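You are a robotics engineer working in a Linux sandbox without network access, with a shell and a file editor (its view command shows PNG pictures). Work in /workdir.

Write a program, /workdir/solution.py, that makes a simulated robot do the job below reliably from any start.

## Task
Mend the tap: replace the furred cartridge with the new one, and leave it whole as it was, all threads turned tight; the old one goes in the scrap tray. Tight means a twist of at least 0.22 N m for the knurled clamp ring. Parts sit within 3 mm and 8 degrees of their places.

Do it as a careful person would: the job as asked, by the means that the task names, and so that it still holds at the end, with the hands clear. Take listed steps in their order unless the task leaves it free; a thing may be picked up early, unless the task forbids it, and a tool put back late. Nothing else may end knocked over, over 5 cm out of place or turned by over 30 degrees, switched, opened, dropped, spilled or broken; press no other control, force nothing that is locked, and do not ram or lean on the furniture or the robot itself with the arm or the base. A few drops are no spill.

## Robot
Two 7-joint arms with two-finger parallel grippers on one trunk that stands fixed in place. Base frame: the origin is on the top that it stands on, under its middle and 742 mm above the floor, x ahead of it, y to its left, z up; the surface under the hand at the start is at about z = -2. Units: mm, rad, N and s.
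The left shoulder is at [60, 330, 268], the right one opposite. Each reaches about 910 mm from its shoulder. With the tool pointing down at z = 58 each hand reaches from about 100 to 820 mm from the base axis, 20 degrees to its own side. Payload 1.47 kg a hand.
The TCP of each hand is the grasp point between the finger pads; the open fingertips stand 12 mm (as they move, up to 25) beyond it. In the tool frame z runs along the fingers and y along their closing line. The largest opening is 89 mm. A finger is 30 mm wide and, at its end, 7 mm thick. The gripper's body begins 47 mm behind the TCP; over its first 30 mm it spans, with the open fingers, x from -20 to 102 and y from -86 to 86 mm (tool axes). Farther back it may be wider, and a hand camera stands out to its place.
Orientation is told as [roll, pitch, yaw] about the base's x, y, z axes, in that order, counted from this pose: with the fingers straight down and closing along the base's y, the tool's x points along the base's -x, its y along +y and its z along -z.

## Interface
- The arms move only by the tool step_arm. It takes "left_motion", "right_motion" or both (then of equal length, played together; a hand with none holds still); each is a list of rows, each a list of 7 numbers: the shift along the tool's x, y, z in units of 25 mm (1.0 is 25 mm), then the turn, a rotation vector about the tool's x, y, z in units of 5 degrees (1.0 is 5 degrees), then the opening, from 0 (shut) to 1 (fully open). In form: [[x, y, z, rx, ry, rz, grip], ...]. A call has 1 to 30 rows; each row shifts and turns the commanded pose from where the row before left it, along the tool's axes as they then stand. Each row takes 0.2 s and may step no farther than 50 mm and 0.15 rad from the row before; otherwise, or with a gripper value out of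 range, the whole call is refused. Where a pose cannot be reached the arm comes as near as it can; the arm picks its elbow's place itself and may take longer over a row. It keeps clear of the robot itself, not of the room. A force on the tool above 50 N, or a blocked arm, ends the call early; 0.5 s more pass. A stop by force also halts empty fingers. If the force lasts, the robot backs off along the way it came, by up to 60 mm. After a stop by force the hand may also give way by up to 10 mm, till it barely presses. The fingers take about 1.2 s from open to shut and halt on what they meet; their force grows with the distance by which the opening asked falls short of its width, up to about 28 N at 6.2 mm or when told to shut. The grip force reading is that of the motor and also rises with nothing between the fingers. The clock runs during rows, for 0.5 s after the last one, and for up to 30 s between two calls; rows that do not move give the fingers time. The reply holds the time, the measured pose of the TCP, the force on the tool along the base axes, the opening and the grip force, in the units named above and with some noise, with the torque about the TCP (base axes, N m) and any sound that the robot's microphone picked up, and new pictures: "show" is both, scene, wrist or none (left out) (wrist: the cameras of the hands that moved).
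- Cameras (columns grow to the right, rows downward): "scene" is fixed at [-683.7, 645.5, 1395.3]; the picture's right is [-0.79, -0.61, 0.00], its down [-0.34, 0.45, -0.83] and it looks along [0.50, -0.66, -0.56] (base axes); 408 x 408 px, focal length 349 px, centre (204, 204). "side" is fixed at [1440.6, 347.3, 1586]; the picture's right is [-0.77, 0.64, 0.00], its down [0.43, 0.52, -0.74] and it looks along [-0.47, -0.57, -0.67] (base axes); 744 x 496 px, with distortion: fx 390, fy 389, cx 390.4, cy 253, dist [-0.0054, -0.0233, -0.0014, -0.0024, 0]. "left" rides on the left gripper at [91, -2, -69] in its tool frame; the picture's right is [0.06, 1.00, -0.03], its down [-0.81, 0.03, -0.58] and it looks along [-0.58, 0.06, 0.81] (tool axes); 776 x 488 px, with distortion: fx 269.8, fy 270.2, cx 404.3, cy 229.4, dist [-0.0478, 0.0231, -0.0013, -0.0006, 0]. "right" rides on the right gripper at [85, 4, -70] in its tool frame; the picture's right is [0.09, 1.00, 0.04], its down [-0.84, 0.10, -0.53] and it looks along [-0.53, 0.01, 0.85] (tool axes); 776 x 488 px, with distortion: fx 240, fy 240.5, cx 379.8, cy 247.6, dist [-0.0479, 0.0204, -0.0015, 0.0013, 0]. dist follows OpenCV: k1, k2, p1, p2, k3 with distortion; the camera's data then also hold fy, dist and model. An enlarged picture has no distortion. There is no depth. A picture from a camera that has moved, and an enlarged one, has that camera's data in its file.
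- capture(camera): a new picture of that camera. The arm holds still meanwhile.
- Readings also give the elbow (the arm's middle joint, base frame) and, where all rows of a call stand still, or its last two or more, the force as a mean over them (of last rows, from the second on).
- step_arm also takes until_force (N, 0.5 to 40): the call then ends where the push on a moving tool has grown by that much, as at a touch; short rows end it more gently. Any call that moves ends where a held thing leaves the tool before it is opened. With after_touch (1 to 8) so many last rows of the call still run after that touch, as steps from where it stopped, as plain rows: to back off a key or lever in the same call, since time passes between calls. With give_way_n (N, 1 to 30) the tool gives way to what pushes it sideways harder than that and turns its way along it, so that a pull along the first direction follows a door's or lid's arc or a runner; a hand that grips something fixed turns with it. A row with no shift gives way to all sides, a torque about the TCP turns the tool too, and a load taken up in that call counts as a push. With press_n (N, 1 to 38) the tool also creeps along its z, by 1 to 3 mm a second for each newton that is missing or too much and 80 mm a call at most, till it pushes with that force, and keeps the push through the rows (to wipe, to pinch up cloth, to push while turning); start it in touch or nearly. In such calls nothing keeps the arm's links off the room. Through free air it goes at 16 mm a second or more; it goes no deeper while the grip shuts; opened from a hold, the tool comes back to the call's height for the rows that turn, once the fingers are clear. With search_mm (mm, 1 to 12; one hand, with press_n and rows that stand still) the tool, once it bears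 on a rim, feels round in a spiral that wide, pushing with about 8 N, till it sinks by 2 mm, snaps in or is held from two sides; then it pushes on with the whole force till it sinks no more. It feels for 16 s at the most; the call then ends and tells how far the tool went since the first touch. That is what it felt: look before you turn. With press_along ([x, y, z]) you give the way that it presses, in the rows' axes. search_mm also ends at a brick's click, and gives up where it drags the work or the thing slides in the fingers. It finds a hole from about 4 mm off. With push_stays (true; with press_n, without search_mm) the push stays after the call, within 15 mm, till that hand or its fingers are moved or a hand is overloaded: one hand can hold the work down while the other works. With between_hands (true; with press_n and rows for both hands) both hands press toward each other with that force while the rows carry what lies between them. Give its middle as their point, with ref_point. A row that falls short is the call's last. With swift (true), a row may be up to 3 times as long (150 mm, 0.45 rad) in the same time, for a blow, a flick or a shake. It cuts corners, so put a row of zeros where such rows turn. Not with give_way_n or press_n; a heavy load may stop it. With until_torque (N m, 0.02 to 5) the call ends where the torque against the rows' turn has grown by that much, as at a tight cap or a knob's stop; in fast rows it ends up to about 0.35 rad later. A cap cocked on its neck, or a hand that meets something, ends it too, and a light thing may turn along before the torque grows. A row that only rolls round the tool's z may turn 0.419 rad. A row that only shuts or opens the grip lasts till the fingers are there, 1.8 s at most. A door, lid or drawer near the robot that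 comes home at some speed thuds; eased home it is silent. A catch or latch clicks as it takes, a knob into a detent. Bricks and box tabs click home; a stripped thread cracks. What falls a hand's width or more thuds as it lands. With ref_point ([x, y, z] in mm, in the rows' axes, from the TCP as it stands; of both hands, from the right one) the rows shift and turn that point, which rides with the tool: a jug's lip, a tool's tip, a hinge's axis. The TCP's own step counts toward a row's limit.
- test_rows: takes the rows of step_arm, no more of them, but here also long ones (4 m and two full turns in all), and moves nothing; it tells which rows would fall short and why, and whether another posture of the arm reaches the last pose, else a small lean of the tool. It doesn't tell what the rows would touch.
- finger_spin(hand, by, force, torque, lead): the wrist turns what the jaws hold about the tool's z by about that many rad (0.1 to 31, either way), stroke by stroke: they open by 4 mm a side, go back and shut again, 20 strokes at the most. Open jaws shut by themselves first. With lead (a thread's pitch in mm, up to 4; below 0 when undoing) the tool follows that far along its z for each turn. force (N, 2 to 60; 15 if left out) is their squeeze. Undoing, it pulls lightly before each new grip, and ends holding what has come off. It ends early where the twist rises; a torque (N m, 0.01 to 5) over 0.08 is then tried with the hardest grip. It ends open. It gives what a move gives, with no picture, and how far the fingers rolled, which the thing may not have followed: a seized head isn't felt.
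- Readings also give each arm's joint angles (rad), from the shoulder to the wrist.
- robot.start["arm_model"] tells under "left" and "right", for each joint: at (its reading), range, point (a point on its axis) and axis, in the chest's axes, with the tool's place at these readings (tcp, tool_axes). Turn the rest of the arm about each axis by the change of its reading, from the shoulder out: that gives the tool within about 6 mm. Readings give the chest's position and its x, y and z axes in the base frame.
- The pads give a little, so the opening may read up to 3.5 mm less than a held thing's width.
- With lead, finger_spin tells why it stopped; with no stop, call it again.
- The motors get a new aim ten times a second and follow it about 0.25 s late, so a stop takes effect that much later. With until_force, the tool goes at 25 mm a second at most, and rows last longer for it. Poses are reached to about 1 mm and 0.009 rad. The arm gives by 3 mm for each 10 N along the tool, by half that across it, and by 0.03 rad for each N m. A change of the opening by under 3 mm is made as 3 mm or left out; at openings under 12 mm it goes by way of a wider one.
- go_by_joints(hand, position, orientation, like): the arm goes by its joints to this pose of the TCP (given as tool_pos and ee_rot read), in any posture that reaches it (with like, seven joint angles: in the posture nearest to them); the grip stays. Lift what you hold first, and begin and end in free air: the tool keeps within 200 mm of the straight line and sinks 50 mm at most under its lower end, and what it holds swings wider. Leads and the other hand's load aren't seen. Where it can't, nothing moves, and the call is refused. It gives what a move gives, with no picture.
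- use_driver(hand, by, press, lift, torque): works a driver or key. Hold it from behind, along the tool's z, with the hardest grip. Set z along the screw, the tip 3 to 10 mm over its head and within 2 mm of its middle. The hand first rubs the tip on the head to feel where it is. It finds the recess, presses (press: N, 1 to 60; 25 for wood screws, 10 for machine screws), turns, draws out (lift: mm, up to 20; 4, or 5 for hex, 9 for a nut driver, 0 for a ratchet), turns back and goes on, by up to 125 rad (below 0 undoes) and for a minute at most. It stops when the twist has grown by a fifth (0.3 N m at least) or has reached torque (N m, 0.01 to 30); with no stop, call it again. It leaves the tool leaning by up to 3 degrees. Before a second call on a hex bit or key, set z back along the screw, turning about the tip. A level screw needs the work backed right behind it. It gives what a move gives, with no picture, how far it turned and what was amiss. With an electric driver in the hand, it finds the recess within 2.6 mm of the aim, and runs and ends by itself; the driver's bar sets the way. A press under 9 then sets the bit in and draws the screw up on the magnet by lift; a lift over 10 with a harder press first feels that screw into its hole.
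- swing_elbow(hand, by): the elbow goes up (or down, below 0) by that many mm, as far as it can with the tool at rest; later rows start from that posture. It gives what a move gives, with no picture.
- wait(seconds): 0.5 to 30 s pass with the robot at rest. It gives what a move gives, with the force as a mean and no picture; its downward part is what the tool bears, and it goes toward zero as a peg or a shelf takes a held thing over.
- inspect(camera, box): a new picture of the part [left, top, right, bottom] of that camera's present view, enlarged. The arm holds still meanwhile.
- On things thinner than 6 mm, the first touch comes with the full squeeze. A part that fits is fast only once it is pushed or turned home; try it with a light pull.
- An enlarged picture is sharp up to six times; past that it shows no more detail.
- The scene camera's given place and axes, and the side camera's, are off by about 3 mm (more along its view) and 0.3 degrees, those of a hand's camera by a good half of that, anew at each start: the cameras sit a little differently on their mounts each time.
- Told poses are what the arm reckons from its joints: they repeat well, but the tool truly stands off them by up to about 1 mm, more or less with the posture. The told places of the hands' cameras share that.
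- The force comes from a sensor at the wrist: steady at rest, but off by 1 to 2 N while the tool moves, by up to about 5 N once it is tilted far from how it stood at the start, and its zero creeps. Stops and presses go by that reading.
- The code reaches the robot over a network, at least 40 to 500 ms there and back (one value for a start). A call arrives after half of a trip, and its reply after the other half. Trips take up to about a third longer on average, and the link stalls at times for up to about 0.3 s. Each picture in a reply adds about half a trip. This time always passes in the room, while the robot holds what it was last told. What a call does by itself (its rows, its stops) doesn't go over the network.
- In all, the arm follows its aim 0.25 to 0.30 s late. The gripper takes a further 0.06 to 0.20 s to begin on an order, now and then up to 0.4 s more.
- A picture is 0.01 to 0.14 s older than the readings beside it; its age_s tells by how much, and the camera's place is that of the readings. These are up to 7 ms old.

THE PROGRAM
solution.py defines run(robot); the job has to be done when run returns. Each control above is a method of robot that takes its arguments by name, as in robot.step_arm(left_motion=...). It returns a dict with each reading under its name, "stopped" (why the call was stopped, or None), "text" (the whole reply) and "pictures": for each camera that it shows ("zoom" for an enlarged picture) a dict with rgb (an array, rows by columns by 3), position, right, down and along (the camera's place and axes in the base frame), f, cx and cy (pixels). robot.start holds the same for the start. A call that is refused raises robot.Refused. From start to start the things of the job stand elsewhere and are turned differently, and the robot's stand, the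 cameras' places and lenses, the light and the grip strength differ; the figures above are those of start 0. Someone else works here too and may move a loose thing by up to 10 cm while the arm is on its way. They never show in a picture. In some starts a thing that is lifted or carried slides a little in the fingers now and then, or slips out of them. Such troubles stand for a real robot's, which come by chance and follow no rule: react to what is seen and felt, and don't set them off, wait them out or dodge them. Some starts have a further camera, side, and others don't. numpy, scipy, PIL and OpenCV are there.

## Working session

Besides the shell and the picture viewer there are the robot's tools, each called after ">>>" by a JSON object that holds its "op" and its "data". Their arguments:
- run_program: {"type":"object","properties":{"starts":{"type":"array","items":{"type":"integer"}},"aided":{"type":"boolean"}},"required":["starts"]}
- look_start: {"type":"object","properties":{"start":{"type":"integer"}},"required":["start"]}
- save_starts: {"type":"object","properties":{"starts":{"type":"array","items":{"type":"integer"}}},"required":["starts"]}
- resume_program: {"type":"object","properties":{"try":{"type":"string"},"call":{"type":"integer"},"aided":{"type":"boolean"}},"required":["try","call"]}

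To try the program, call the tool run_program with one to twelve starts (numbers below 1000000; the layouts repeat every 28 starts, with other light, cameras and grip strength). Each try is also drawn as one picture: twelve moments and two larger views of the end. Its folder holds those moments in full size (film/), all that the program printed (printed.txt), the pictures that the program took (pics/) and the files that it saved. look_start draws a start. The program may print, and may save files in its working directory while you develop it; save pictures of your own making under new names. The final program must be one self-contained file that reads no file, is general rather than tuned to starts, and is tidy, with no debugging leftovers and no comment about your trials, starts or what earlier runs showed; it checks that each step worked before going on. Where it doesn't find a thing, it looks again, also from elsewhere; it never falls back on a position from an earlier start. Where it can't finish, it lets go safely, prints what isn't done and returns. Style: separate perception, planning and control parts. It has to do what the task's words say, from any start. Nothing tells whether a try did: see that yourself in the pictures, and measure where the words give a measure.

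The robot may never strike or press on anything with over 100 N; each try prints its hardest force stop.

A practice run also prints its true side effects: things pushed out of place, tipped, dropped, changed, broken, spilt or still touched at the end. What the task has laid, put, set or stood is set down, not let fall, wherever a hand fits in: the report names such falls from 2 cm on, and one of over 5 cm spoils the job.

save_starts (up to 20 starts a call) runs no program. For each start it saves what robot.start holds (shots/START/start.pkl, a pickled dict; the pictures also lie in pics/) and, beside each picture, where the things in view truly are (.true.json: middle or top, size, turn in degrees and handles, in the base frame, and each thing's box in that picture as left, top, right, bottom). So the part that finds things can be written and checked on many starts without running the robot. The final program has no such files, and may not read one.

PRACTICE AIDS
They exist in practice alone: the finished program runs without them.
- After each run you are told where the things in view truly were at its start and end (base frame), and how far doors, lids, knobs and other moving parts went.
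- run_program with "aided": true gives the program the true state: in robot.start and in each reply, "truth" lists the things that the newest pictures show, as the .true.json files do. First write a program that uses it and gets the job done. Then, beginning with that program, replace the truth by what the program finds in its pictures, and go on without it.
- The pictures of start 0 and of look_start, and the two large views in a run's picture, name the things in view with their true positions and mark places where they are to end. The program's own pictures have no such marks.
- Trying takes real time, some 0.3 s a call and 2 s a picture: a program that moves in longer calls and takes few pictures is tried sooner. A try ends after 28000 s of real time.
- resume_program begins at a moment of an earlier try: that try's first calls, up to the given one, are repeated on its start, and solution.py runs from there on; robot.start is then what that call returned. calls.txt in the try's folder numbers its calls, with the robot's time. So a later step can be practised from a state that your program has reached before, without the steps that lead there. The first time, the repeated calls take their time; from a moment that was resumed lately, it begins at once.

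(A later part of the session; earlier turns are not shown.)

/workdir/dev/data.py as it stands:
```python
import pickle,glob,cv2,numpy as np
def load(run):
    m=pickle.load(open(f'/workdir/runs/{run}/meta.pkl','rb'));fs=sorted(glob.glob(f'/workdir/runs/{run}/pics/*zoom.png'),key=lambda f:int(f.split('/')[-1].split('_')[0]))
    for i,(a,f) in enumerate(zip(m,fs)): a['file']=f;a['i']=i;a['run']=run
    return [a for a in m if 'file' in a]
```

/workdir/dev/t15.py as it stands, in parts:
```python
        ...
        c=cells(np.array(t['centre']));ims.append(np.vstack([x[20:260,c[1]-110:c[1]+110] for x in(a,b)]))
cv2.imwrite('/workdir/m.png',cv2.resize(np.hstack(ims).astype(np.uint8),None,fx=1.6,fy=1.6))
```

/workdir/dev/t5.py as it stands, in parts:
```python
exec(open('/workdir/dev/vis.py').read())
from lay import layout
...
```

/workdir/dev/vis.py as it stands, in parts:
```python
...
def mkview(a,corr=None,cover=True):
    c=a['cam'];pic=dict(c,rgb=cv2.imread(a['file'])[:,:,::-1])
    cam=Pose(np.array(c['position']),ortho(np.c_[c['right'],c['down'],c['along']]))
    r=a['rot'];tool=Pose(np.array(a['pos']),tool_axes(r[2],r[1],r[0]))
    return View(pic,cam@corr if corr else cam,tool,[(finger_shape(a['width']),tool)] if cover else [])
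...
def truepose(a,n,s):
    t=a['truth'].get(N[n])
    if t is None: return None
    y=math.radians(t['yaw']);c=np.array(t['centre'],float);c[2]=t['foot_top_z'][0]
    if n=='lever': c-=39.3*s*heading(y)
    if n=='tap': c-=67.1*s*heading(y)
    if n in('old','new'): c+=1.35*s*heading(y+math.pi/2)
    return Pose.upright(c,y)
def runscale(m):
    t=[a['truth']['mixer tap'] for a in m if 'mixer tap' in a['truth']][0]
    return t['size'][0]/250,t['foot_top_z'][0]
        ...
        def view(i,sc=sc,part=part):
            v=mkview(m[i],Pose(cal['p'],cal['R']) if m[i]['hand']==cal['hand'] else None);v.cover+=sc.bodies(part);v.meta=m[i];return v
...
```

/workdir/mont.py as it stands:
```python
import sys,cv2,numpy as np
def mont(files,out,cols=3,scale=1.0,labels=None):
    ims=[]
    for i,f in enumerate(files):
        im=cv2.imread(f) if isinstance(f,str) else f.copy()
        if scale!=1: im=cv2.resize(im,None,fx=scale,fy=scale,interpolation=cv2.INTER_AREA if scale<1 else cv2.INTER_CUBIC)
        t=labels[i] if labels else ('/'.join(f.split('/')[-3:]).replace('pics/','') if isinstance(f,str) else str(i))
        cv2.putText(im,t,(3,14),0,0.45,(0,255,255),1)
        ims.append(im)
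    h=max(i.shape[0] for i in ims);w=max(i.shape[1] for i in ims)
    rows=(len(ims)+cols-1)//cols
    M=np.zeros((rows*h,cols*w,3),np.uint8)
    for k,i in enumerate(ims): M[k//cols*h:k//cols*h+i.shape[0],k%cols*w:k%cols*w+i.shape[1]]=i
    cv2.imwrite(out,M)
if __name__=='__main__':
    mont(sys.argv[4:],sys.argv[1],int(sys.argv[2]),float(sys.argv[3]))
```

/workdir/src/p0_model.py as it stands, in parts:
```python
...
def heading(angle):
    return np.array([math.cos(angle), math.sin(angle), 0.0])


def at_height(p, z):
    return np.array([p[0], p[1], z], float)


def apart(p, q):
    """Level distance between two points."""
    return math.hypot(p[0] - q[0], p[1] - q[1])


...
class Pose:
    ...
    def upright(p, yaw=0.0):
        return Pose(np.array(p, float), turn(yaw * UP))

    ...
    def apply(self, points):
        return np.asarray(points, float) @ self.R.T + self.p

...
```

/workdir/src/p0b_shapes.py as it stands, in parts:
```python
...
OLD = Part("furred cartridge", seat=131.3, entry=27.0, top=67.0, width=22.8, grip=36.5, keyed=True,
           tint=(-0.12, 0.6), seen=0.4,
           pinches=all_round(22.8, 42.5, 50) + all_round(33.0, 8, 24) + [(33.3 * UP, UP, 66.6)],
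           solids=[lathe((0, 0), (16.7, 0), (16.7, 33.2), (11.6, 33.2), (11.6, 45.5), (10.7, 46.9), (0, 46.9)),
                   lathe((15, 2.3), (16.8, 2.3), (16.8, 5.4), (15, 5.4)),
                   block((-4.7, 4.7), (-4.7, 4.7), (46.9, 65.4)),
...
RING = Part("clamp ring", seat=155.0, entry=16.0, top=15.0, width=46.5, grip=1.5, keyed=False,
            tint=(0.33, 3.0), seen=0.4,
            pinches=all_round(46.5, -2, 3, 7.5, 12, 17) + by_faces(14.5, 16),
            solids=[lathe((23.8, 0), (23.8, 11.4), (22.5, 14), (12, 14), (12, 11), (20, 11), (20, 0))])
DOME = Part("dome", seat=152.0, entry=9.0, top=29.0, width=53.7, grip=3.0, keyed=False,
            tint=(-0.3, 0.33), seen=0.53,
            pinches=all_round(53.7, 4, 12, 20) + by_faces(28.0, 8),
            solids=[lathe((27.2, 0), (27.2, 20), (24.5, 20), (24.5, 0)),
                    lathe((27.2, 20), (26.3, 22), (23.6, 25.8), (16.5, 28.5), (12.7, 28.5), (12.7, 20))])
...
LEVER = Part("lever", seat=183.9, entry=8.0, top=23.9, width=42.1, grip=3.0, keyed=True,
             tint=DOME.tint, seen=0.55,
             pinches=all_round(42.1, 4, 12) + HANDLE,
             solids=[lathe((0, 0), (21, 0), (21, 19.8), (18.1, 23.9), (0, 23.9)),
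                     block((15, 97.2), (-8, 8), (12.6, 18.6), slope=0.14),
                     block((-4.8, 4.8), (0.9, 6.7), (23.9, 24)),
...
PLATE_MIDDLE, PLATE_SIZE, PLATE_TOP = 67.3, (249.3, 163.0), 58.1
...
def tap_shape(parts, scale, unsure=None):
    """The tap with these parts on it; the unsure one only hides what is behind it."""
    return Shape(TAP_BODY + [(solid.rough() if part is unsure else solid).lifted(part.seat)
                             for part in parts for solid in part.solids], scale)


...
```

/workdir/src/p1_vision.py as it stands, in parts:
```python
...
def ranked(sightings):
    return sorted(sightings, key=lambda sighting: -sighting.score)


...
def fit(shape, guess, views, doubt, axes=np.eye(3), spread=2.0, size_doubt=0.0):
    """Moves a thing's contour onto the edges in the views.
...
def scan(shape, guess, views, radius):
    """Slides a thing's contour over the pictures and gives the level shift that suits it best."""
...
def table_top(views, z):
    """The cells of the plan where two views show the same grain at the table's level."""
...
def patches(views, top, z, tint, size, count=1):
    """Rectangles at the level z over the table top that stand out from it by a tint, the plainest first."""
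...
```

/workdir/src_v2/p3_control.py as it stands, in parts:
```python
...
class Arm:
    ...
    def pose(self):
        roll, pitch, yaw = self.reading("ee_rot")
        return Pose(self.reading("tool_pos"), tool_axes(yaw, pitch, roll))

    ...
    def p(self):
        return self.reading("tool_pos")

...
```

```bash
cd /workdir; cat src/p3_control.py
```

```text
# ======================================================================================
# Control
# ======================================================================================

class Trouble(Exception):
    """A step did not work."""


class Blocked(Trouble):
    """The arm did not get where it was sent."""


class Unreachable(Blocked):
    """The arm would not get to a pose, so it was not sent."""


class Dropped(Trouble):
    """What the hand held has left it."""


class Lost(Trouble):
    """A part is nowhere to be seen, or can't be got at."""


def camera_pose(picture):
    axes = np.transpose([picture[name] for name in ("right", "down", "along")])
    return Pose(np.array(picture["position"], float), Rotation.from_matrix(axes).as_matrix())


class Arm:
    """One arm. It keeps track of the commanded pose (aim) and of what the jaws hold."""

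    FULL_OPENING = 89.0
    SIDE_GIVE = 0.12
    AXIAL_GIVE = 0.4

    def __init__(self, robot, hand, readings):
        self.robot, self.hand, self.readings = robot, hand, readings
        self.aim = self.pose
        self.opening = 1.0
        self.held_width = None
        self.zero, self.zero_twist = np.zeros(3), 0.0
        self.heard = ""
        self.lens = robot.start["pictures"][hand]
        self.mount = self.pose.inverse() @ camera_pose(self.lens)
        self.correction = Pose.upright(0 * UP)

    def look(self, point, radius, cover=()):
        """A view from the hand's camera that shows at least that radius round a point."""
        x, y, depth = (self.pose @ self.mount).inverse().apply(point)
        whole = np.array(self.lens["rgb"].shape[1::-1], float)
        size = whole * np.clip(2 * radius * self.lens["f"] / depth / whole[1], 1 / 6, 1)
        middle = np.array([x, y]) * self.lens["f"] / depth + (self.lens["cx"], self.lens["cy"])
        corner = np.clip(middle - size / 2, 0, whole - size)
        box = [int(v) for v in (*corner, *(corner + size))]
        picture = self.robot.inspect(camera=self.hand, box=box)["pictures"]["zoom"]
        tool = camera_pose(picture) @ self.mount.inverse()
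        return View(picture, camera_pose(picture) @ self.correction, tool, [(finger_shape(self.width), tool), *cover])

    def reading(self, name):
        return np.array(self.readings[f"{self.hand}_{name}"], float)

    @property
    def pose(self):
        roll, pitch, yaw = self.reading("ee_rot")
        return Pose(self.reading("tool_pos"), tool_axes(yaw, pitch, roll))

    @property
    def p(self):
        return self.reading("tool_pos")

    @property
    def yaw(self):
        return lean_and_yaw(self.pose.R)[1]

    @property
    def width(self):
        return float(self.reading("width"))

    @property
    def force(self):
        return self.reading("ft_force") - self.zero

    @property
    def twist(self):
        """The torque on the tool about the upright axis."""
        return self.reading("torque")[2] - self.zero_twist

    def tare(self):
        self.zero, self.zero_twist = self.reading("ft_force"), self.reading("torque")[2]

    def row(self, start, end):
        step = start.inverse() @ end
        spin = np.degrees(Rotation.from_matrix(step.R).as_rotvec())
        return [float(v) for v in (*(step.p / 25), *(spin / 5), self.opening)]

    def rest_rows(self, count):
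        return [[0.0] * 6 + [self.opening]] * count

    def rows_through(self, goals, mm=40.0, rad=0.13):
        """Rows from the aim straight through the goals, turning the way the wrist has room for."""
        rows, last = [], self.aim
        lean, yaw = lean_and_yaw(last.R)
        wrist = self.reading("joint angles")[6] * (1 if self.hand == "left" else -1)
        middle = outward(self.hand, last.p) + wrist
        state = np.array([*last.p, *lean, middle + wrap(yaw - middle)])
        for goal in goals:
            lean, yaw = lean_and_yaw(goal.R)
            middle = outward(self.hand, goal.p)
            end = np.array([*goal.p, *lean, middle + wrap(yaw - middle)])
            way = end - state
            count = max(1, math.ceil(max(np.linalg.norm(way[:3]) / mm, np.linalg.norm(way[3:]) / rad)))
            for s in np.linspace(state, end, count + 1)[1:]:
                pose = Pose(s[:3], turn(s[3:6]) @ tool_axes(s[6]))
                rows.append(self.row(last, pose))
                last = pose
            state = end
        return rows

    def take_in(self, reply):
        self.readings.update(reply)
        self.heard += "".join(line for line in reply["text"].splitlines() if line.startswith("heard"))
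        if reply["stopped"]:
            self.aim = self.pose
        if self.held_width is not None and (self.width < self.held_width - 3
                                            or "left the tool" in (reply["stopped"] or "")):
            self.held_width = None
            raise Dropped("the part left the fingers")

    def send(self, rows, **options):
        """Plays the rows and returns why they stopped, or None."""
        for i in range(0, len(rows), 30):
            reply = self.robot.step_arm(**{f"{self.hand}_motion": rows[i:i + 30]}, **options)
            self.take_in(reply)
            if reply["stopped"]:
                return reply["stopped"]
            if "out of reach" in reply["text"]:
                self.aim = self.pose
                raise Blocked("the arm fell short")
        return None

    def reaches(self, goals):
        self.aim = self.pose
        rows = self.rows_through(goals[:-2:3] + goals[-2:], 400.0, 1.0)
        return "fall short" not in self.robot.test_rows(**{f"{self.hand}_motion": rows})["text"]

    def go(self, *goals, mm=40.0, width=None):
        """Moves through free air."""
        if width is not None:
            self.opening = min(1.0, width / self.FULL_OPENING)
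        self.aim = self.pose
        rows = self.rows_through(goals, mm)
        self.aim = goals[-1]
        stopped = self.send(rows)
        if stopped and "left the tool" in stopped:
            self.go(goals[-1], mm=mm)
        elif stopped:
            raise Blocked(stopped)

    def settle(self, goal, within=0.5):
        """Takes out the error that a move has left, and zeroes the force there."""
        self.aim = self.pose
        for gain in (1.0, 0.8, 0.6, 0.6):
            miss = Rotation.from_matrix(goal.R @ self.pose.R.T).as_rotvec()
            self.nudge(gain * (goal.p - self.p), gain * miss)
            if apart(goal.p, self.p) < within:
                break
        self.aim = self.pose
        self.tare()

    def nudge(self, shift=(0, 0, 0), spin=(0, 0, 0), mm=10.0, pivot=None, **options):
        """Shifts and turns the aim along the base axes, then rests for a steady force."""
        start, shift, spin = self.aim, np.array(shift, float), np.array(spin, float)
        count = max(1, math.ceil(max(np.linalg.norm(shift) / mm, np.linalg.norm(spin) / 0.14)))
        pivot = start.p if pivot is None else pivot
        way = [Pose(pivot + t * shift, turn(t * spin)) @ Pose(start.p - pivot, start.R)
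               for t in np.linspace(0, 1, count + 1)]
        self.aim = way[-1]
        return self.send([self.row(a, b) for a, b in zip(way, way[1:])] + self.rest_rows(2), **options)

    def lower(self, z, force, mm=3.0):
        """Sinks to a height or to a touch; True if it touched."""
        return self.nudge((z - self.p[2]) * UP, mm=mm, until_force=force) is not None

    def advance(self, way, force):
        """Goes that way or to a touch; gives how much of it is left."""
        goal = self.p + way
        self.nudge(way, mm=5.0, until_force=force)
        return (goal - self.p) @ unit(way)

    def bear(self, rise):
        """Shifts the aim up or down while in touch, giving way to the sideways force."""
        side = self.force[:2]
        give = np.clip(self.SIDE_GIVE * side, -1, 1) * (np.linalg.norm(side) > 0.8)
        self.nudge((*give, rise))
        return self.force[2]

    def relax(self):
        """Takes the load off the tool without moving it."""
        for _ in range(4):
            force = self.force
            if np.linalg.norm(force) < 2.5:
                break
            self.nudge(force * (self.SIDE_GIVE, self.SIDE_GIVE, self.AXIAL_GIVE * 0.8))

    def push(self, force, lowest):
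        """Presses down step by step, up to a force, a height or a snap."""
        self.heard = ""
        for _ in range(40):
            if self.force[2] > force or self.p[2] < lowest or "snap" in self.heard:
                break
            self.bear(-min(2.5, 0.25 * force) if self.force[2] < 28 else -1.2)

    def tighten(self, twist):
        """Turns clockwise in small steps; True once the last three have met that twist on average."""
        felt = []
        for _ in range(20):
            self.nudge(spin=-0.022 * UP)
            felt.append(self.twist)
            if sum(felt[-3:]) > 3 * twist:
                return True
        return False

    def feel_for_hole(self):
        self.send(self.rest_rows(3), press_n=9, search_mm=3)
        self.aim = self.pose

    def set_jaws(self, width):
        self.held_width = None
        self.opening = min(1.0, width / self.FULL_OPENING)
        self.send(self.rest_rows(3))

    def grip(self, width):
        """Shuts the jaws; True if they hold something of that width."""
        self.set_jaws(0.0)
        if width - 4.5 < self.width < width + 2.5:
            self.held_width = self.width
        return self.held_width is not None

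    def release(self):
        """Opens the jaws and draws the hand away."""
        self.set_jaws(self.width + JAW_ROOM)
        away = self.pose.backed if self.pose.R[2, 2] > -0.3 and self.p[2] > 300 else self.pose.raised
        self.go(away(50 * (self.p[2] < 420)), mm=20.0)

    def rest(self):
        """Rises, drawing in if it is far out, and goes out of the other arm's way."""
        hand, p, R = self.hand, self.p, self.pose.R
        inward = max(apart(p, SHOULDER[hand]) - 560, 0) * heading(outward(hand, p))
        place = at_height(SHOULDER[hand] * (5.5, 2.0), 430)
        self.go(Pose(at_height(p, max(p[2], min(ceiling(hand, p), 320))), R),
                Pose(at_height(p + inward, max(p[2], 320)), R),
                Pose(place, tool_axes(outward(hand, place))), width=self.FULL_OPENING)

    def wait(self, seconds):
        self.take_in(self.robot.wait(seconds=seconds))

    def raise_elbow(self):
        self.take_in(self.robot.swing_elbow(hand=self.hand, by=150))
```

```bash
cd /workdir; sed -n 1,300p src/p4_job.py
```

```text
# ======================================================================================
# The job
# ======================================================================================

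TIGHT = 0.4         # the twist that the ring is given
THREAD_RISE = 0.4   # mm for each rad
SURVEYS = (((330, 420, 0.2), (440, 250, 0.3), (330, 80, 0.2)),
           ((250, 600, 0.2), (480, 450, 0.4), (500, 100, 0.4)))


class Job:
    def __init__(self, robot):
        readings = dict(robot.start)
        self.robot = robot
        self.arms = {hand: Arm(robot, hand, readings) for hand in SHOULDER}
        self.arm = None         # the arm at work; the other one rests
        self.fitter = None      # the hand that works on the tap
        self.scene = None
        self.held = None        # the part in the hand
        self.hold = None        # its pose in the tool's axes

    def steps(self):
        return [("find the tap, the tray and the new cartridge", self.survey),
                ("measure the tap", self.measure_tap),
                *((f"take the {part.name} off", partial(self.take_off, part)) for part in (LEVER, DOME, RING)),
                ("put the furred cartridge in the scrap tray", self.scrap),
                *((f"fit the {part.name}", partial(self.put_on, part)) for part in (NEW, RING, DOME, LEVER))]

    def attempt(self, step, tries=8):
        for left in reversed(range(tries)):
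            try:
                return step()
            except (Trouble, self.robot.Refused) as trouble:
                if not left or isinstance(trouble, Lost):
                    raise
                print(f"Trying again: {trouble}")
                with contextlib.suppress(Trouble, self.robot.Refused):
                    self.let_go()
                    if isinstance(trouble, Blocked) and self.arm:
                        self.arm.rest()

    def let_go(self):
        """Frees the hand after a step that went wrong: what it holds stays on the tap or is set down."""
        if self.arm is None or self.scene is None:
            return
        with contextlib.suppress(Trouble, self.robot.Refused):
            if self.held and self.arm.held_width and self.held not in self.scene.fitted:
                self.park()
        if self.held and self.held not in self.scene.fitted:
            if apart(self.arm.p, self.scene.tap.p) < 40:
                self.scene.fitted.append(self.held)
            else:
                self.lose(self.held)
            with contextlib.suppress(Trouble):
                if self.arm.held_width:
                    self.arm.lower(self.scene.table, 4)
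        self.release()

    def lose(self, part):
        """Notes that a part lies somewhere under the hand, any way up."""
        self.scene.loose[part] = Pose.upright(at_height(self.arm.p, self.scene.table))
        self.scene.astray.add(part)

    # ---- getting about

    def use(self, hand):
        if self.arm not in (None, self.arms[hand]):
            self.arm.rest()
        self.arm = self.arms[hand]
        return self.arm

    def travel(self, goal, then=None, width=None):
        """Goes over all things to the goal, provided that the arm gets there and on to the next pose."""
        arm = self.arm
        load = self.hold.apply(self.scene.shape(self.held).points[::10]) if self.held else np.empty((0, 3))
        way = Planner(self.scene).route(arm.hand, arm.pose, goal, load)
        if not arm.reaches(way + [then or goal]):
            self.scene.refused.append((arm.hand, then or goal))
            raise Unreachable("the arm does not reach a pose")
        arm.go(*way, mm=30.0 if self.held else 45.0, width=width)
        if arm.p[2] > goal.p[2] + 3 and arm.lower(goal.p[2], 5.0, mm=5.0):
            self.scene.refused.append((arm.hand, then or goal))
            raise Trouble("the hand met something on its way down")

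    def over_tap(self, height, yaw):
        return Pose(self.scene.tap.apply(height * self.scene.scale * UP), tool_axes(yaw))

    def sweep(self):
        return Planner(self.scene).sweep(self.fitter)[1:]

    # ---- looking

    def survey(self):
        """Looks over the table with both hands' cameras."""
        def stations(hand, places):
            return [Pose(np.array([x, math.copysign(y, SHOULDER[hand][1]), 520]), tool_axes(math.pi, pitch))
                    for x, y, pitch in places]

        for arm in sorted(self.arms.values(), key=lambda arm: -abs(arm.p[1])):
            arm.go(stations(arm.hand, SURVEYS[0])[0], width=Arm.FULL_OPENING)
            arm.raise_elbow()
        views, parts = [], [OLD, RING, DOME, LEVER]
        for places in SURVEYS:
            for hand in SHOULDER:
                arm = self.use(hand)
                for station in stations(hand, places):
                    arm.go(station)
                    views.append(arm.look(station.apply((-70, 0, 430)), 325))
            top = table_top(views, 0.0)
            tap, tray, new = find_tap(views, top, parts), find_tray(views, top, 0), find_new_cartridge(views, top, 0)
            if tap and tray and new is not None:
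                table = tap.pose.p[2]
                loose = {NEW: Pose.upright(at_height(new, table + STAND_SEAT * tap.scale))}
                self.scene = Scene(table_top(views, table), tap.pose, tap.scale, tray.lifted(table), new, parts, loose)
                return
        raise Trouble("not all things were seen")

    def measure_tap(self):
        """Measures the tap and the camera's mount together, from views all round the tap and a touch on it."""
        scene = self.scene
        self.fitter = Planner(scene, NEW).fitter()
        arm, top = self.use(self.fitter), LEVER.seat + LEVER.top
        self.travel(self.over_tap(top + 150, np.mean(self.sweep())), width=Arm.FULL_OPENING)
        self.see_tap(depth=4.0)
        low, high = self.sweep()
        views, poses = [], []
        for yaw, height in zip(np.linspace(low, high, 3).repeat(2), (150, 60, 60, 150, 150, 60)):
            arm.go(self.over_tap(top + height, yaw))
            arm.wait(0.5)
            views.append(self.see_tap(depth=4.0))
            poses.append(scene.tap)
        if max(apart(a.p, b.p) for a, b in zip(poses, poses[1:])) > 12:
            raise Trouble("the tap moved while it was measured")
        touched = self.press_top(LEVER, 3.0)
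        correction, tap = calibrate(tap_shape(scene.fitted, scene.scale), views, poses, top * scene.scale, touched)
        arm.correction = arm.correction @ correction
        scene.tap, scene.scale = tap.pose, tap.scale

    def look(self, point, radius):
        cover = [(self.scene.shape(self.held), self.arm.pose @ self.hold)] if self.held else []
        return self.arm.look(point, radius, cover)

    def see_tap(self, depth=0.15, unsure=None):
        """Brings the tap's pose up to date from where the hand is; gives the view."""
        scene = self.scene
        shape = tap_shape(scene.fitted, scene.scale, unsure)
        doubt = (4, 4, depth, 0.002, 0.002, 0.05)
        for radius, reach, turns in ((65, 10, 1), (250, 130, 10), (65, 15, 2)):
            view = self.look(scene.tap.apply(NECK_TOP * scene.scale * UP), radius)
            guesses = [Pose.upright(scene.tap.p, scene.tap.yaw + 0.04 * i) for i in range(-turns, turns + 1)]
            found = search(shape, guesses, view, reach, doubt)
            if found.score > 0.4:
                scene.tap = found.pose if depth > 1 else Pose(at_height(found.pose.p, scene.table), found.pose.R)
                if reach < 20:
                    return view
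        raise Trouble("the tap is not where it stood")

    def see_on_tap(self, part):
        """The pose of a part that should be the top one on the tap, or None."""
        scene, view = self.scene, self.see_tap(unsure=part)
        view.cover.append((tap_shape(scene.fitted[:-1], scene.scale), scene.tap))
        doubt = (0.5, 0.5, 2, 0, 0, 0.03 * part.keyed)
        found = best_of(fit(scene.shape(part), scene.seat(part).lifted(lift), [view], doubt)
                        for lift in np.arange(0, part.entry, 4))
        return found.pose if found.score > 0.4 else None

    def see_held(self):
        """Brings the pose of the part in the hand up to date."""
        shape = self.scene.shape(self.held)
        view = self.arm.look((self.arm.pose @ self.hold).apply(self.held.top / 2 * UP), 50)
        pose, axes, keyed = view.tool @ self.hold, view.tool.R, self.held.keyed
        found = fit(shape, pose, [view], (1, 0.2, 0.2, 0.002, 0.004, 0.03 * keyed), axes, spread=1.0)
        guesses = [view.tool @ Pose(z * UP, turn((0, pitch, 0))) @ self.hold
                   for z in (-4, 0, 4, 8) for pitch in np.arange(-4, 5) * 0.12]
        slid = search(shape, guesses, view, 12, (3, 1, 3, 0.01, 0.1, 0.1 * keyed), axes)
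        found = slid if slid.score > found.score + 0.04 else found
        if found.score < 0.4:
            raise Trouble(f"the {self.held.name} is not seen in the hand")
        self.hold = view.tool.inverse() @ found.pose

    def look_down(self, p, radius, beside=None):
        """A view of p from high up."""
        if not 130 < apart(p, SHOULDER[self.arm.hand]) < 630 or apart(p, SHOULDER[OTHER[self.arm.hand]]) < 190:
            self.use(min(SHOULDER, key=lambda hand: apart(p, SHOULDER[hand])))
        for _ in range(3):
            with contextlib.suppress(Unreachable):
                self.travel(Planner(self.scene).lookout(self.arm.hand, p, beside), width=Arm.FULL_OPENING)
                return self.look(p, radius)
            self.arm.rest()
        raise Unreachable("the hand can't look at a place")

    def see_loose(self, part):
        """Looks for a part where it was last, turned any way about the upright."""
        shape, pose = self.scene.shape(part), self.scene.loose[part]
        view = self.look_down(pose.apply(shape.points.mean(axis=0)), 90)
        turns = np.arange(72) * math.pi / 36 if part.keyed else [0]
        guesses = [Pose(pose.p, turn(yaw * UP) @ pose.R) for yaw in turns]
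        found = search(shape, guesses, view, 20, (4, 4, 2, 0.02, 0.02, 0.1 * part.keyed), count=12)
        return found.pose if found.score > part.seen else None

    def see_fallen(self, part, *spots):
        """Looks from two places for a part that rests any way up near one of the spots, one over the other."""
        look = partial(self.look_down, spots[0] + 15 * UP, 115 if part is LEVER else 75)
        views = [look(), look(self.arm.pose)]
        for view in views:
            view.cover += self.scene.bodies(part)
        found = best_of(search_any_way_up(part, self.scene.scale, spot, views, 30, 8) for spot in spots)
        return found.pose if found.score > part.seen else None

    def hints(self, part, centre):
        """Spots round a centre where a wide view shows something like the part, the likeliest first."""
        scene, planner = self.scene, Planner(self.scene, part)
        view = self.look_down(at_height(centre, scene.table), 220)
        view.cover += scene.bodies(part)
        hints = []
        for spot in planner.resting_spots(centre):
            found = search_any_way_up(part, scene.scale, spot, [view], 45, 2)
            hints.append((found.score, at_height(found.pose.apply(part.top / 3 * UP), spot[2])))
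        view.cover += scene.holders()
        for found in patches([view], scene.top, scene.table + 12, oddness, (36, 36), 12):
            hints.append((0.3 + 2.8 * found.score, at_height(found.pose.p, scene.table)))
        hints.sort(key=lambda hint: -hint[0])
        return [spot for score, spot in hints if score > 0.47 and planner.border[cells(spot)] > 30][:8]

    def hunt(self, part):
        """Searches for a part, outward from where it was last: on the table, on the plate and on the tap."""
        scene, checked = self.scene, []
        levels = (0, STAND_SEAT * scene.scale) if part is NEW else (0,)
        for centre in Planner(scene, part).search_points(scene.loose[part].p):
            piles = []
            with contextlib.suppress(Unreachable):
                piles = [[spot + z * UP for z in levels] for spot in self.hints(part, centre)]
            piles.insert(1, [scene.seat(part).p + z * UP for z in (20, 8, 32)])
            for spots in piles:
                if all(np.linalg.norm(spots[0] - other) > 20 for other in checked):
                    checked.append(spots[0])
                    with contextlib.suppress(Unreachable):
                        if pose := self.see_fallen(part, *spots):
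                            return pose
        raise Lost(f"the {part.name} was not found")

    def find(self, part):
        scene = self.scene
        pose = None if part in scene.astray else self.see_loose(part)
        scene.loose[part] = pose or self.hunt(part)
        scene.astray.discard(part)
        return scene.loose[part]

    def see_tray(self, view):
        """Brings the tray's pose up to date; gives how far it has moved."""
        before, tray = self.scene.tray, find_tray([view], self.scene.top, self.scene.table)
        if not tray:
            raise Trouble("the tray is not where it stood")
        self.scene.tray = tray
        return apart(before.p, tray.p)

    # ---- taking and setting down

    def close_on(self, part, pose, grasp):
        """From just before a part, goes on round it and grips it."""
        arm, tool = self.arm, pose @ grasp.tool
        way = unit(tool.p - (tool.backed if tool.p[2] > 300 else tool.raised)(1).p)
        arm.settle(Pose(tool.p - (tool.p - arm.p) @ way * way, tool.R))
        if arm.advance((tool.p - arm.p) @ way * way, 7) > 4:
            self.scene.refused.append((arm.hand, tool))
            raise Trouble(f"the fingers met something over the {part.name}")
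        taken = arm.pose.inverse() @ pose
        if not arm.grip(grasp.width):
            raise Trouble(f"the jaws did not get the {part.name}")
        self.held, self.hold = part, Pose(taken.p - (0, taken.apply(grasp.tool.p)[1], 0), grasp.tool.R.T)
        arm.bear(0)

    def pick(self, part, grasp):
        """Takes up a loose part."""
        scene, arm = self.scene, self.use(grasp.hand)
        pose, shape = scene.loose[part], scene.shape(part)
        self.travel((pose @ grasp.tool).raised(55), pose @ grasp.tool, grasp.width + grasp.room)
        for shift in (10, 2):
            arm.wait(0.5)
            view = self.look(pose.apply(part.top / 2 * UP), 55)
            view.cover += scene.bodies(part)
            found = search(shape, [pose], view, 10, (4, 4, 3, 0.005, 0.005, 0.03 * part.keyed), pose.R)
            if found.score < 0.4 or apart(found.pose.p, pose.p) > shift:
                raise Trouble(f"the {part.name} has moved")
            pose = found.pose if found.pose.tilt > 0.06 else Pose.upright(found.pose.p, found.pose.yaw)
        self.close_on(part, pose, grasp)
        del scene.loose[part]
        arm.nudge(20 * UP, mm=6.0)

    def hand_over(self):
        """Passes a part that is held from below to the other hand, which takes it from its top."""
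        part, giver = self.held, self.arm
        give, grasp = Planner(self.scene).meeting(part, self.hold, giver.hand)
        self.travel(give)
        self.see_held()
        pose, hold = giver.pose @ self.hold, self.hold
        self.arm, self.held, idle = self.arms[grasp.hand], None, giver
        try:
```

```bash
cd /workdir; sed -n 301,600p src/p4_job.py
```

```text
            self.travel((pose @ grasp.tool).backed(170), pose @ grasp.tool, grasp.width + JAW_ROOM)
            self.arm.go((pose @ grasp.tool).backed(50), mm=20.0)
            self.close_on(part, pose, grasp)
        except Trouble:
            self.arm, self.held, self.hold, idle = giver, part, hold, self.arm
            raise
        finally:
            idle.release()
            idle.rest()

    def fetch(self, part, hands, places, pitches):
        """Takes a loose part so that one of the hands can bring it to one of the places.

        If it lies badly for that, it is first stood on a free place of the table.
        """
        for bearable in (1.2, 1.2, 1.8, 2.5, 2.5):
            pose = self.find(part)
            planner = Planner(self.scene, part)
            grasp = planner.grasps(part, pose, hands, places, pitches)[0]
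            if grasp.strain < bearable and pose.tilt < 0.5:
                return self.pick(part, grasp)
            grasp = planner.any_grasp(part, pose)
            if grasp.strain > FORBIDDEN:
                raise Lost(f"no hand gets at the {part.name}")
            self.pick(part, grasp)
            if from_below(part, grasp.tool):
                self.hand_over()
            self.park(min(hands, key=lambda hand: planner.grasps(part, places[0], [hand])[0].strain))
        raise Trouble(f"the {part.name} could not be stood up")

    def release(self):
        self.held = None
        self.arm.release()

    def set_down(self, place):
        part, arm = self.held, self.arm
        self.see_held()
        tool = place @ self.hold.inverse()
        arm.go(tool.lifted(20), mm=15.0)
        if not arm.lower(tool.p[2] - 20, 3.5, mm=2.5):
            raise Trouble(f"the {part.name} found nothing to stand on")
        if arm.p[2] > tool.p[2] + 10:
            raise Trouble(f"something is in the way under the {part.name}")
        self.scene.loose[part] = Pose.upright(at_height(place.p, self.scene.floor(place.p)), place.yaw)
        if place.tilt > 0.1:
            self.scene.astray.add(part)
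        self.release()

    def park(self, next_hand=None):
        """Stands the held part on a free place of the table."""
        arm = self.arm
        place = Planner(self.scene).parking_place(self.held, self.hold, arm.hand, arm.p, next_hand or self.fitter)
        self.travel((place @ self.hold.inverse()).lifted(35), place @ self.hold.inverse())
        self.set_down(place)

    # ---- taking the tap apart

    def draw_off(self, part):
        """Takes the top part off the tap and keeps it in the hand; False if it is not on the tap."""
        scene, arm = self.scene, self.use(self.fitter)
        grasp = Planner(scene).grasps(part, scene.seat(part), [self.fitter], pitches=[0])[0]
        if part is RING:
            grasp.tool = scene.grasp(part, self.sweep()[0] - scene.tap.yaw)
        tool = scene.seat(part) @ grasp.tool
        self.travel(tool.lifted(70), tool, grasp.width + JAW_ROOM)
        pose = self.see_on_tap(part)
        if apart(tool.p, scene.tap.p) > 8:
            raise Trouble("the tap has moved")
        if not pose:
            scene.fitted.remove(part)
            self.lose(part)
            return False
        self.close_on(part, pose, grasp)
        if part is RING:
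            self.unscrew()
        else:
            self.pull()
        scene.fitted.remove(part)
        arm.nudge(max(scene.summit + 13 - (arm.pose @ self.hold).p[2], 0) * UP, mm=6.0)
        return True

    def pull(self):
        """Pulls the held part free. The tap is light: if it starts to come along, a brisk tug does it."""
        arm, seated = self.arm, self.arm.p[2]
        if self.held in (OLD, NEW):
            for _ in range(25):
                if arm.bear(3.0) > -2.5 and arm.p[2] > seated + 24:
                    return
                if arm.p[2] > seated + 40:
                    break
        else:
            for _ in range(14):
                arm.bear(1.5)
                if arm.p[2] > seated + 3:
                    break
            for preload in (3.0, 4.5, None):
                if arm.force[2] > -6:
                    return
                if preload:
                    arm.nudge((seated + preload - arm.aim.p[2]) * UP, mm=2.0)
                    arm.nudge(18 * UP, mm=25.0)
        arm.nudge((seated - arm.aim.p[2]) * UP, mm=2.0)
        raise Trouble(f"the {self.held.name} did not come off")

    def new_grip_on_ring(self, axis, yaw):
        arm, width = self.arm, RING.width * self.scene.scale
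        arm.set_jaws(width + 11)
        tool = Pose(axis, tool_axes(yaw))
        arm.go(tool)
        arm.settle(tool)
        if not arm.grip(width):
            raise Trouble("the jaws lost the ring")
        arm.bear(0)

    def unscrew(self):
        """Turns the ring anticlockwise, stroke by stroke, till a light pull lifts it."""
        arm, (low, high) = self.arm, self.sweep()
        for _ in range(math.ceil(36 / (high - low))):
            start = arm.p
            arm.nudge(THREAD_RISE * (high - low) * UP, (high - low) * UP, give_way_n=3)
            arm.aim, end = arm.pose, arm.p
            if all(arm.bear(2.0) > -2.5 for _ in range(3)):
                self.hold = self.scene.grasp(RING).inverse()
                return
            arm.nudge(end - arm.aim.p)
            self.new_grip_on_ring(at_height((start + end) / 2, end[2]), low)
        raise Trouble("the ring did not come off")

    def take_off(self, part):
        if part in self.scene.fitted and self.draw_off(part):
            self.park()
        self.find(part)

    def scrap(self):
        """Draws the furred cartridge and stands it in the tray, by way of the table if the other hand has to."""
        scene = self.scene

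        def tray_place():
            return Planner(scene).tray_place(self.hold, self.arm.hand)

        if OLD in scene.fitted and self.draw_off(OLD) and tray_place()[0] > 1:
            self.park(Planner(scene).grasps(OLD, scene.tray, SHOULDER)[0].hand)
        if not self.held:
            if self.in_tray():
                return
            self.fetch(OLD, SHOULDER, Planner(scene).tray_places(), PITCHES)
        for _ in range(4):
            place = tray_place()[1]
            self.travel((place @ self.hold.inverse()).lifted(110), place @ self.hold.inverse())
            if self.see_tray(self.look(scene.tray.p, 200)) < 10:
                break
        self.set_down(place)
        if not self.in_tray():
            raise Trouble("the furred cartridge is not in the tray")

    def in_tray(self):
        middle = self.find(OLD).apply(OLD.top / 3 * UP)
        if apart(middle, self.scene.tray.p) < 180:
            self.see_tray(self.look_down(self.scene.tray.p, 250))
        return within(self.scene.tray, np.subtract(TRAY_SIZE, 30), middle)

    # ---- putting it together

    def put_on(self, part):
        scene = self.scene
        if part in scene.fitted:
            self.take_off(part)
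        seat = scene.seat(part)
        places = [seat @ Pose.upright(0 * UP, yaw) for yaw in (range(6) if part is RING else [0])]
        self.fetch(part, [self.fitter], places, [0.0])
        seated = self.enter(part)
        scene.fitted.append(part)
        if part is RING:
            self.screw_on()
        else:
            self.push_on(seated)
        self.release()
        self.see_tap(unsure=part)
        gap = self.press_top(part, 4.0 if part is RING else 39.0) - scene.seat(part).p[2] - part.top * scene.scale
        if abs(gap) > (2.0 if "snap" in self.arm.heard or part in (NEW, RING) else 0.7):
            raise Trouble(f"the {part.name} stands {gap:.1f} mm off its seat")
        pose = self.see_on_tap(part)
        if not pose or part.keyed and abs(wrap(pose.yaw - scene.tap.yaw)) > math.radians(7):
            raise Trouble(f"the {part.name} does not sit straight")

    def enter(self, part):
        """Brings the held part over the tap and lowers it till it bears; gives the TCP's height when seated."""
        scene, arm, wound_back = self.scene, self.arm, self.sweep()[1]

        def target():
            seat = scene.seat(part)
            if part is RING:
                seat = seat @ Pose.upright(0 * UP, wound_back - lean_and_yaw((seat @ self.hold.inverse()).R)[1])
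            return seat @ self.hold.inverse()

        clear = scene.summit + 6 - scene.seat(part).p[2]
        planner = Planner(scene)
        beside = [target().lifted(clear + 30) @ Pose.upright((0, side, 0)) for side in (-55, 55)]
        self.travel(min(beside, key=lambda tool: planner.strain(arm.hand, tool.lifted(60), part.width)), target())
        arm.wait(0.5)
        self.see_held()
        self.see_tap()
        slide = scene.grasp(part).inverse().p - self.hold.p
        if np.linalg.norm(lean_and_yaw(target().R)[0]) > 0.2 or abs(slide[2]) > 6:
            raise Trouble(f"the {part.name} has slid in the fingers")
        arm.go(target().lifted(clear + 20), target().lifted(clear), mm=15.0)
        arm.settle(target().lifted(clear), within=0.35)
        seated = target().p[2]
        entered = seated + part.entry * scene.scale
        arm.lower(seated, 3.5)
        if arm.p[2] > entered:
            arm.push(8, entered)
        if arm.p[2] > entered:
            arm.feel_for_hole()
        if arm.p[2] > entered:
            raise Trouble(f"the {part.name} did not go on")
        return seated

    def push_on(self, seated):
        """Pushes the held part down; the cartridge is turned to and fro if its lug misses the notch."""
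        arm = self.arm
        arm.push(27 if self.held is NEW else 12, seated - 1.5)
        for angle in (0.06, -0.12, 0.18, -0.24) if self.held is NEW else ():
            if arm.p[2] > seated + 2.5:
                arm.nudge(spin=angle * UP)
                arm.push(27, seated - 1.5)
        arm.relax()

    def screw_on(self):
        """Turns the ring clockwise under a light push, stroke by stroke, till it is tight."""
        arm, (low, high) = self.arm, self.sweep()
        axis = self.scene.seat(RING).p
        for _ in range(math.ceil(42 / (high - low))):
            start = arm.p
            stopped = arm.nudge(spin=(low - high) * UP, pivot=axis, until_torque=0.15, press_n=4, give_way_n=3)
            arm.aim, end = arm.pose, arm.p
            if stopped and arm.tighten(TIGHT):
                return
            self.new_grip_on_ring(at_height((start + end) / 2, end[2]), high)
            axis = None
        raise Trouble("the ring did not get tight")

    def press_top(self, part, force):
        """Presses on a part on the tap with the fingertips; gives the height of its top."""
        scene, arm = self.scene, self.arm
        width = 28.0 * scene.scale if part in (RING, DOME) else 0.0
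        tool = self.over_tap(part.seat + part.top, arm.yaw).lifted(fingertip(width))
        arm.go(Pose(at_height(tool.p, max(arm.p[2], tool.p[2] + 35)), tool.R))
        arm.set_jaws(width)
        arm.go(tool.lifted(15), mm=10.0)
        arm.settle(tool.lifted(15))
        arm.lower(tool.p[2] - 10, 3.0, mm=2.0)
        arm.push(force, tool.p[2] - 10)
        top, felt = arm.p[2] - fingertip(arm.width), arm.force[2] > 2
        arm.go(tool.lifted(8), tool.lifted(55), mm=20.0)
        if not felt:
            raise Trouble(f"the {part.name} was not felt")
        return top


def run(robot):
    job = Job(robot)
    steps = job.steps()
    try:
        while steps:
            job.attempt(steps[0][1])
            del steps[0]
    except (Trouble, robot.Refused) as trouble:
        print(f"Stopped: {trouble}. Not done: " + "; ".join(name for name, _ in steps) + ".")
        with contextlib.suppress(Trouble, robot.Refused):
            job.let_go()
    else:
        print("The tap is mended.")
    with contextlib.suppress(Trouble, robot.Refused):
        if job.arm:
            job.arm.rest()
```

```bash
cd /workdir; cat dev/vis.py; cat > dev/t19.py <<'EOF'
exec(open('/workdir/dev/vis.py').read())
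import time,os
parts=[OLD,RING,DOME,LEVER]
r=sys.argv[1];m=load(r)
views=[mkview(a) for a in m[:6]];T={}
for a in m[:6]: T.update(a['truth'])
top=table_top(views,0.0);s,z=runscale(m);P=truepose(dict(truth=T),'tap',s)
print('true',P.p,P.yaw,s,z)
for patch in patches(views, top, PLATE_TOP, greyness, PLATE_SIZE, 3):
    print('patch',patch.score,patch.pose.p,patch.pose.yaw, 'true mid',P.apply((PLATE_MIDDLE*s,0,0)))
    near, rough = sorted(views, key=lambda view: apart(view.camera.p, patch.pose.p))[:3], []
    for yaw, scale in itertools.product((patch.pose.yaw, patch.pose.yaw + math.pi), np.arange(0.87, 1.2, 0.035)):
        guess = Pose.upright(at_height(patch.pose.p - PLATE_MIDDLE * scale * heading(yaw), 0), yaw)
        rough.append(scan(tap_shape(parts, scale), guess, near, 20))
    for q in ranked(rough)[:4]:
        f=fit(tap_shape(parts, q.scale), q.pose, near, (15, 15, 8, 0, 0, 0.1), spread=8, size_doubt=0.05)
        print('  rough %.2f'%q.score,q.pose.p.round(),round(q.pose.yaw,2),round(q.scale,2),'fit %.2f'%f.score,f.pose.p.round(),round(f.pose.yaw,2),round(f.scale,3))
    f=fit(tap_shape(parts, s), P, near, (15, 15, 8, 0, 0, 0.1), spread=8, size_doubt=0.05);print('  from truth',f.score,f.pose.p,f.pose.yaw,f.scale)
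from PIL import Image
Image.fromarray(np.vstack([np.hstack([v.rgb for v in views[i:i+3]]) for i in (0,3)])).resize((1800,756)).save('/workdir/m.png')
EOF
python3 dev/t19.py 025_start2
```

```text
import sys,pickle,glob,cv2,numpy as np,math,json
sys.path[:0]=['/workdir','/workdir/dev']
from data import load
from mont import mont
for f in sorted(glob.glob('/workdir/src/p[012]*.py')): exec(compile(open(f).read(),f,'exec'))
def ortho(R):
    u,_,v=np.linalg.svd(R);return u@v
def mkview(a,corr=None,cover=True):
    c=a['cam'];pic=dict(c,rgb=cv2.imread(a['file'])[:,:,::-1])
    cam=Pose(np.array(c['position']),ortho(np.c_[c['right'],c['down'],c['along']]))
    r=a['rot'];tool=Pose(np.array(a['pos']),tool_axes(r[2],r[1],r[0]))
    return View(pic,cam@corr if corr else cam,tool,[(finger_shape(a['width']),tool)] if cover else [])
def draw(view,items,k=1,box=None):
    im=cv2.resize(view.rgb[:,:,::-1].copy(),None,fx=k,fy=k,interpolation=cv2.INTER_CUBIC)
    for (shape,pose),col in zip(items,[(0,255,0),(255,0,255),(0,0,255),(255,255,0)]*9):
        for p in view.contour(shape,pose)[1]:
            q=np.rint((p+.5)*k-.5).astype(int);im[q[1]:q[1]+2,q[0]:q[0]+2]=col
    return im
N=dict(lever='tap lever',dome='tap dome',ring='knurled clamp ring',old='furred cartridge',new='new cartridge',tap='mixer tap')
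def truepose(a,n,s):
    t=a['truth'].get(N[n])
    if t is None: return None
    y=math.radians(t['yaw']);c=np.array(t['centre'],float);c[2]=t['foot_top_z'][0]
    if n=='lever': c-=39.3*s*heading(y)
    if n=='tap': c-=67.1*s*heading(y)
    if n in('old','new'): c+=1.35*s*heading(y+math.pi/2)
    return Pose.upright(c,y)
def runscale(m):
    t=[a['truth']['mixer tap'] for a in m if 'mixer tap' in a['truth']][0]
    return t['size'][0]/250,t['foot_top_z'][0]
PARTS={p.name:p for p in(OLD,NEW,RING,DOME,LEVER)}
def records(run,f='drops.pkl'):
    import os
    if not os.path.exists(f'/workdir/runs/{run}/{f}'): return
    m=load(run);cal=pickle.load(open(f'/workdir/runs/{run}/cal.pkl','rb'));fh=open(f'/workdir/runs/{run}/{f}','rb')
    while True:
        try: d=pickle.load(fh)
        except EOFError: return
        sc=Scene(cal['top'],Pose(*d['tap']),d['scale'],Pose(*d['tray']),d['stand'],[PARTS[n] for n in d['fitted']],{PARTS[n]:Pose(*q) for n,q in d['loose'].items()})
        part=PARTS[d['part']]
        def view(i,sc=sc,part=part):
            v=mkview(m[i],Pose(cal['p'],cal['R']) if m[i]['hand']==cal['hand'] else None);v.cover+=sc.bodies(part);v.meta=m[i];return v
        yield d,sc,part,view
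true [249.13212627 -31.63439264  -5.        ] -1.0297442586766545 0.98 -5.0
patch 0.2547049 [287.  -86.   58.1] 2.1 true mid [283.10094746 -88.16800479  -5.        ]
  rough 0.78 [253. -30.   0.] -1.04 0.98 fit 0.31 [252. -31.  -5.] -1.02 0.992
  rough 0.69 [254. -30.   0.] -1.04 1.01 fit 0.31 [250. -31.  -4.] -1.01 0.999
  rough 0.67 [251. -31.   0.] -1.04 0.94 fit 0.31 [252. -31.  -5.] -1.02 0.991
  rough 0.63 [248. -30.   0.] -1.04 0.9 fit 0.31 [252. -31.  -5.] -1.02 0.99
  from truth 0.3116912288964625 [248.96237682 -31.37921481  -5.91190379] -0.9978262711452907 0.9992005610308281
patch 0.16075239 [ 614.  -110.    58.1] 1.68 true mid [283.10094746 -88.16800479  -5.        ]
  rough 0.38 [ 617. -166.    0.] 1.68 0.9 fit 0.23 [ 618. -164.   -7.] 1.66 0.894
  rough 0.38 [ 615. -167.    0.] 1.68 0.94 fit 0.20 [ 618. -166.   -7.] 1.69 0.926
  rough 0.37 [611. -29.   0.] -1.46 1.08 fit 0.17 [612. -27.  -1.] -1.47 1.033
  rough 0.37 [603. -56.   0.] -1.46 0.87 fit 0.21 [603. -52.   7.] -1.49 0.857
  from truth 0.3116912288964622 [248.96237682 -31.37921481  -5.91190379] -0.9978262711457394 0.9992005610299867
patch 0.15886301 [608.   88.   58.1] 1.56 true mid [283.10094746 -88.16800479  -5.        ]
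  rough 0.45 [620. 145.   0.] -1.58 1.12 fit 0.25 [624. 138. -14.] -1.57 1.097
  rough 0.44 [621. 145.   0.] -1.58 1.15 fit 0.24 [621. 139.   1.] -1.57 1.107
  rough 0.41 [621.  -1.   0.] 1.56 1.19 fit 0.20 [623.  -2.  -2.] 1.57 1.139
  rough 0.41 [620.  -8.   0.] 1.56 1.15 fit 0.26 [624. -10.  -3.] 1.58 1.099
  from truth 0.457739751140805 [245.1730752  -33.04827216 -11.03100086] -1.0274516808565008 0.9868837989094479
```

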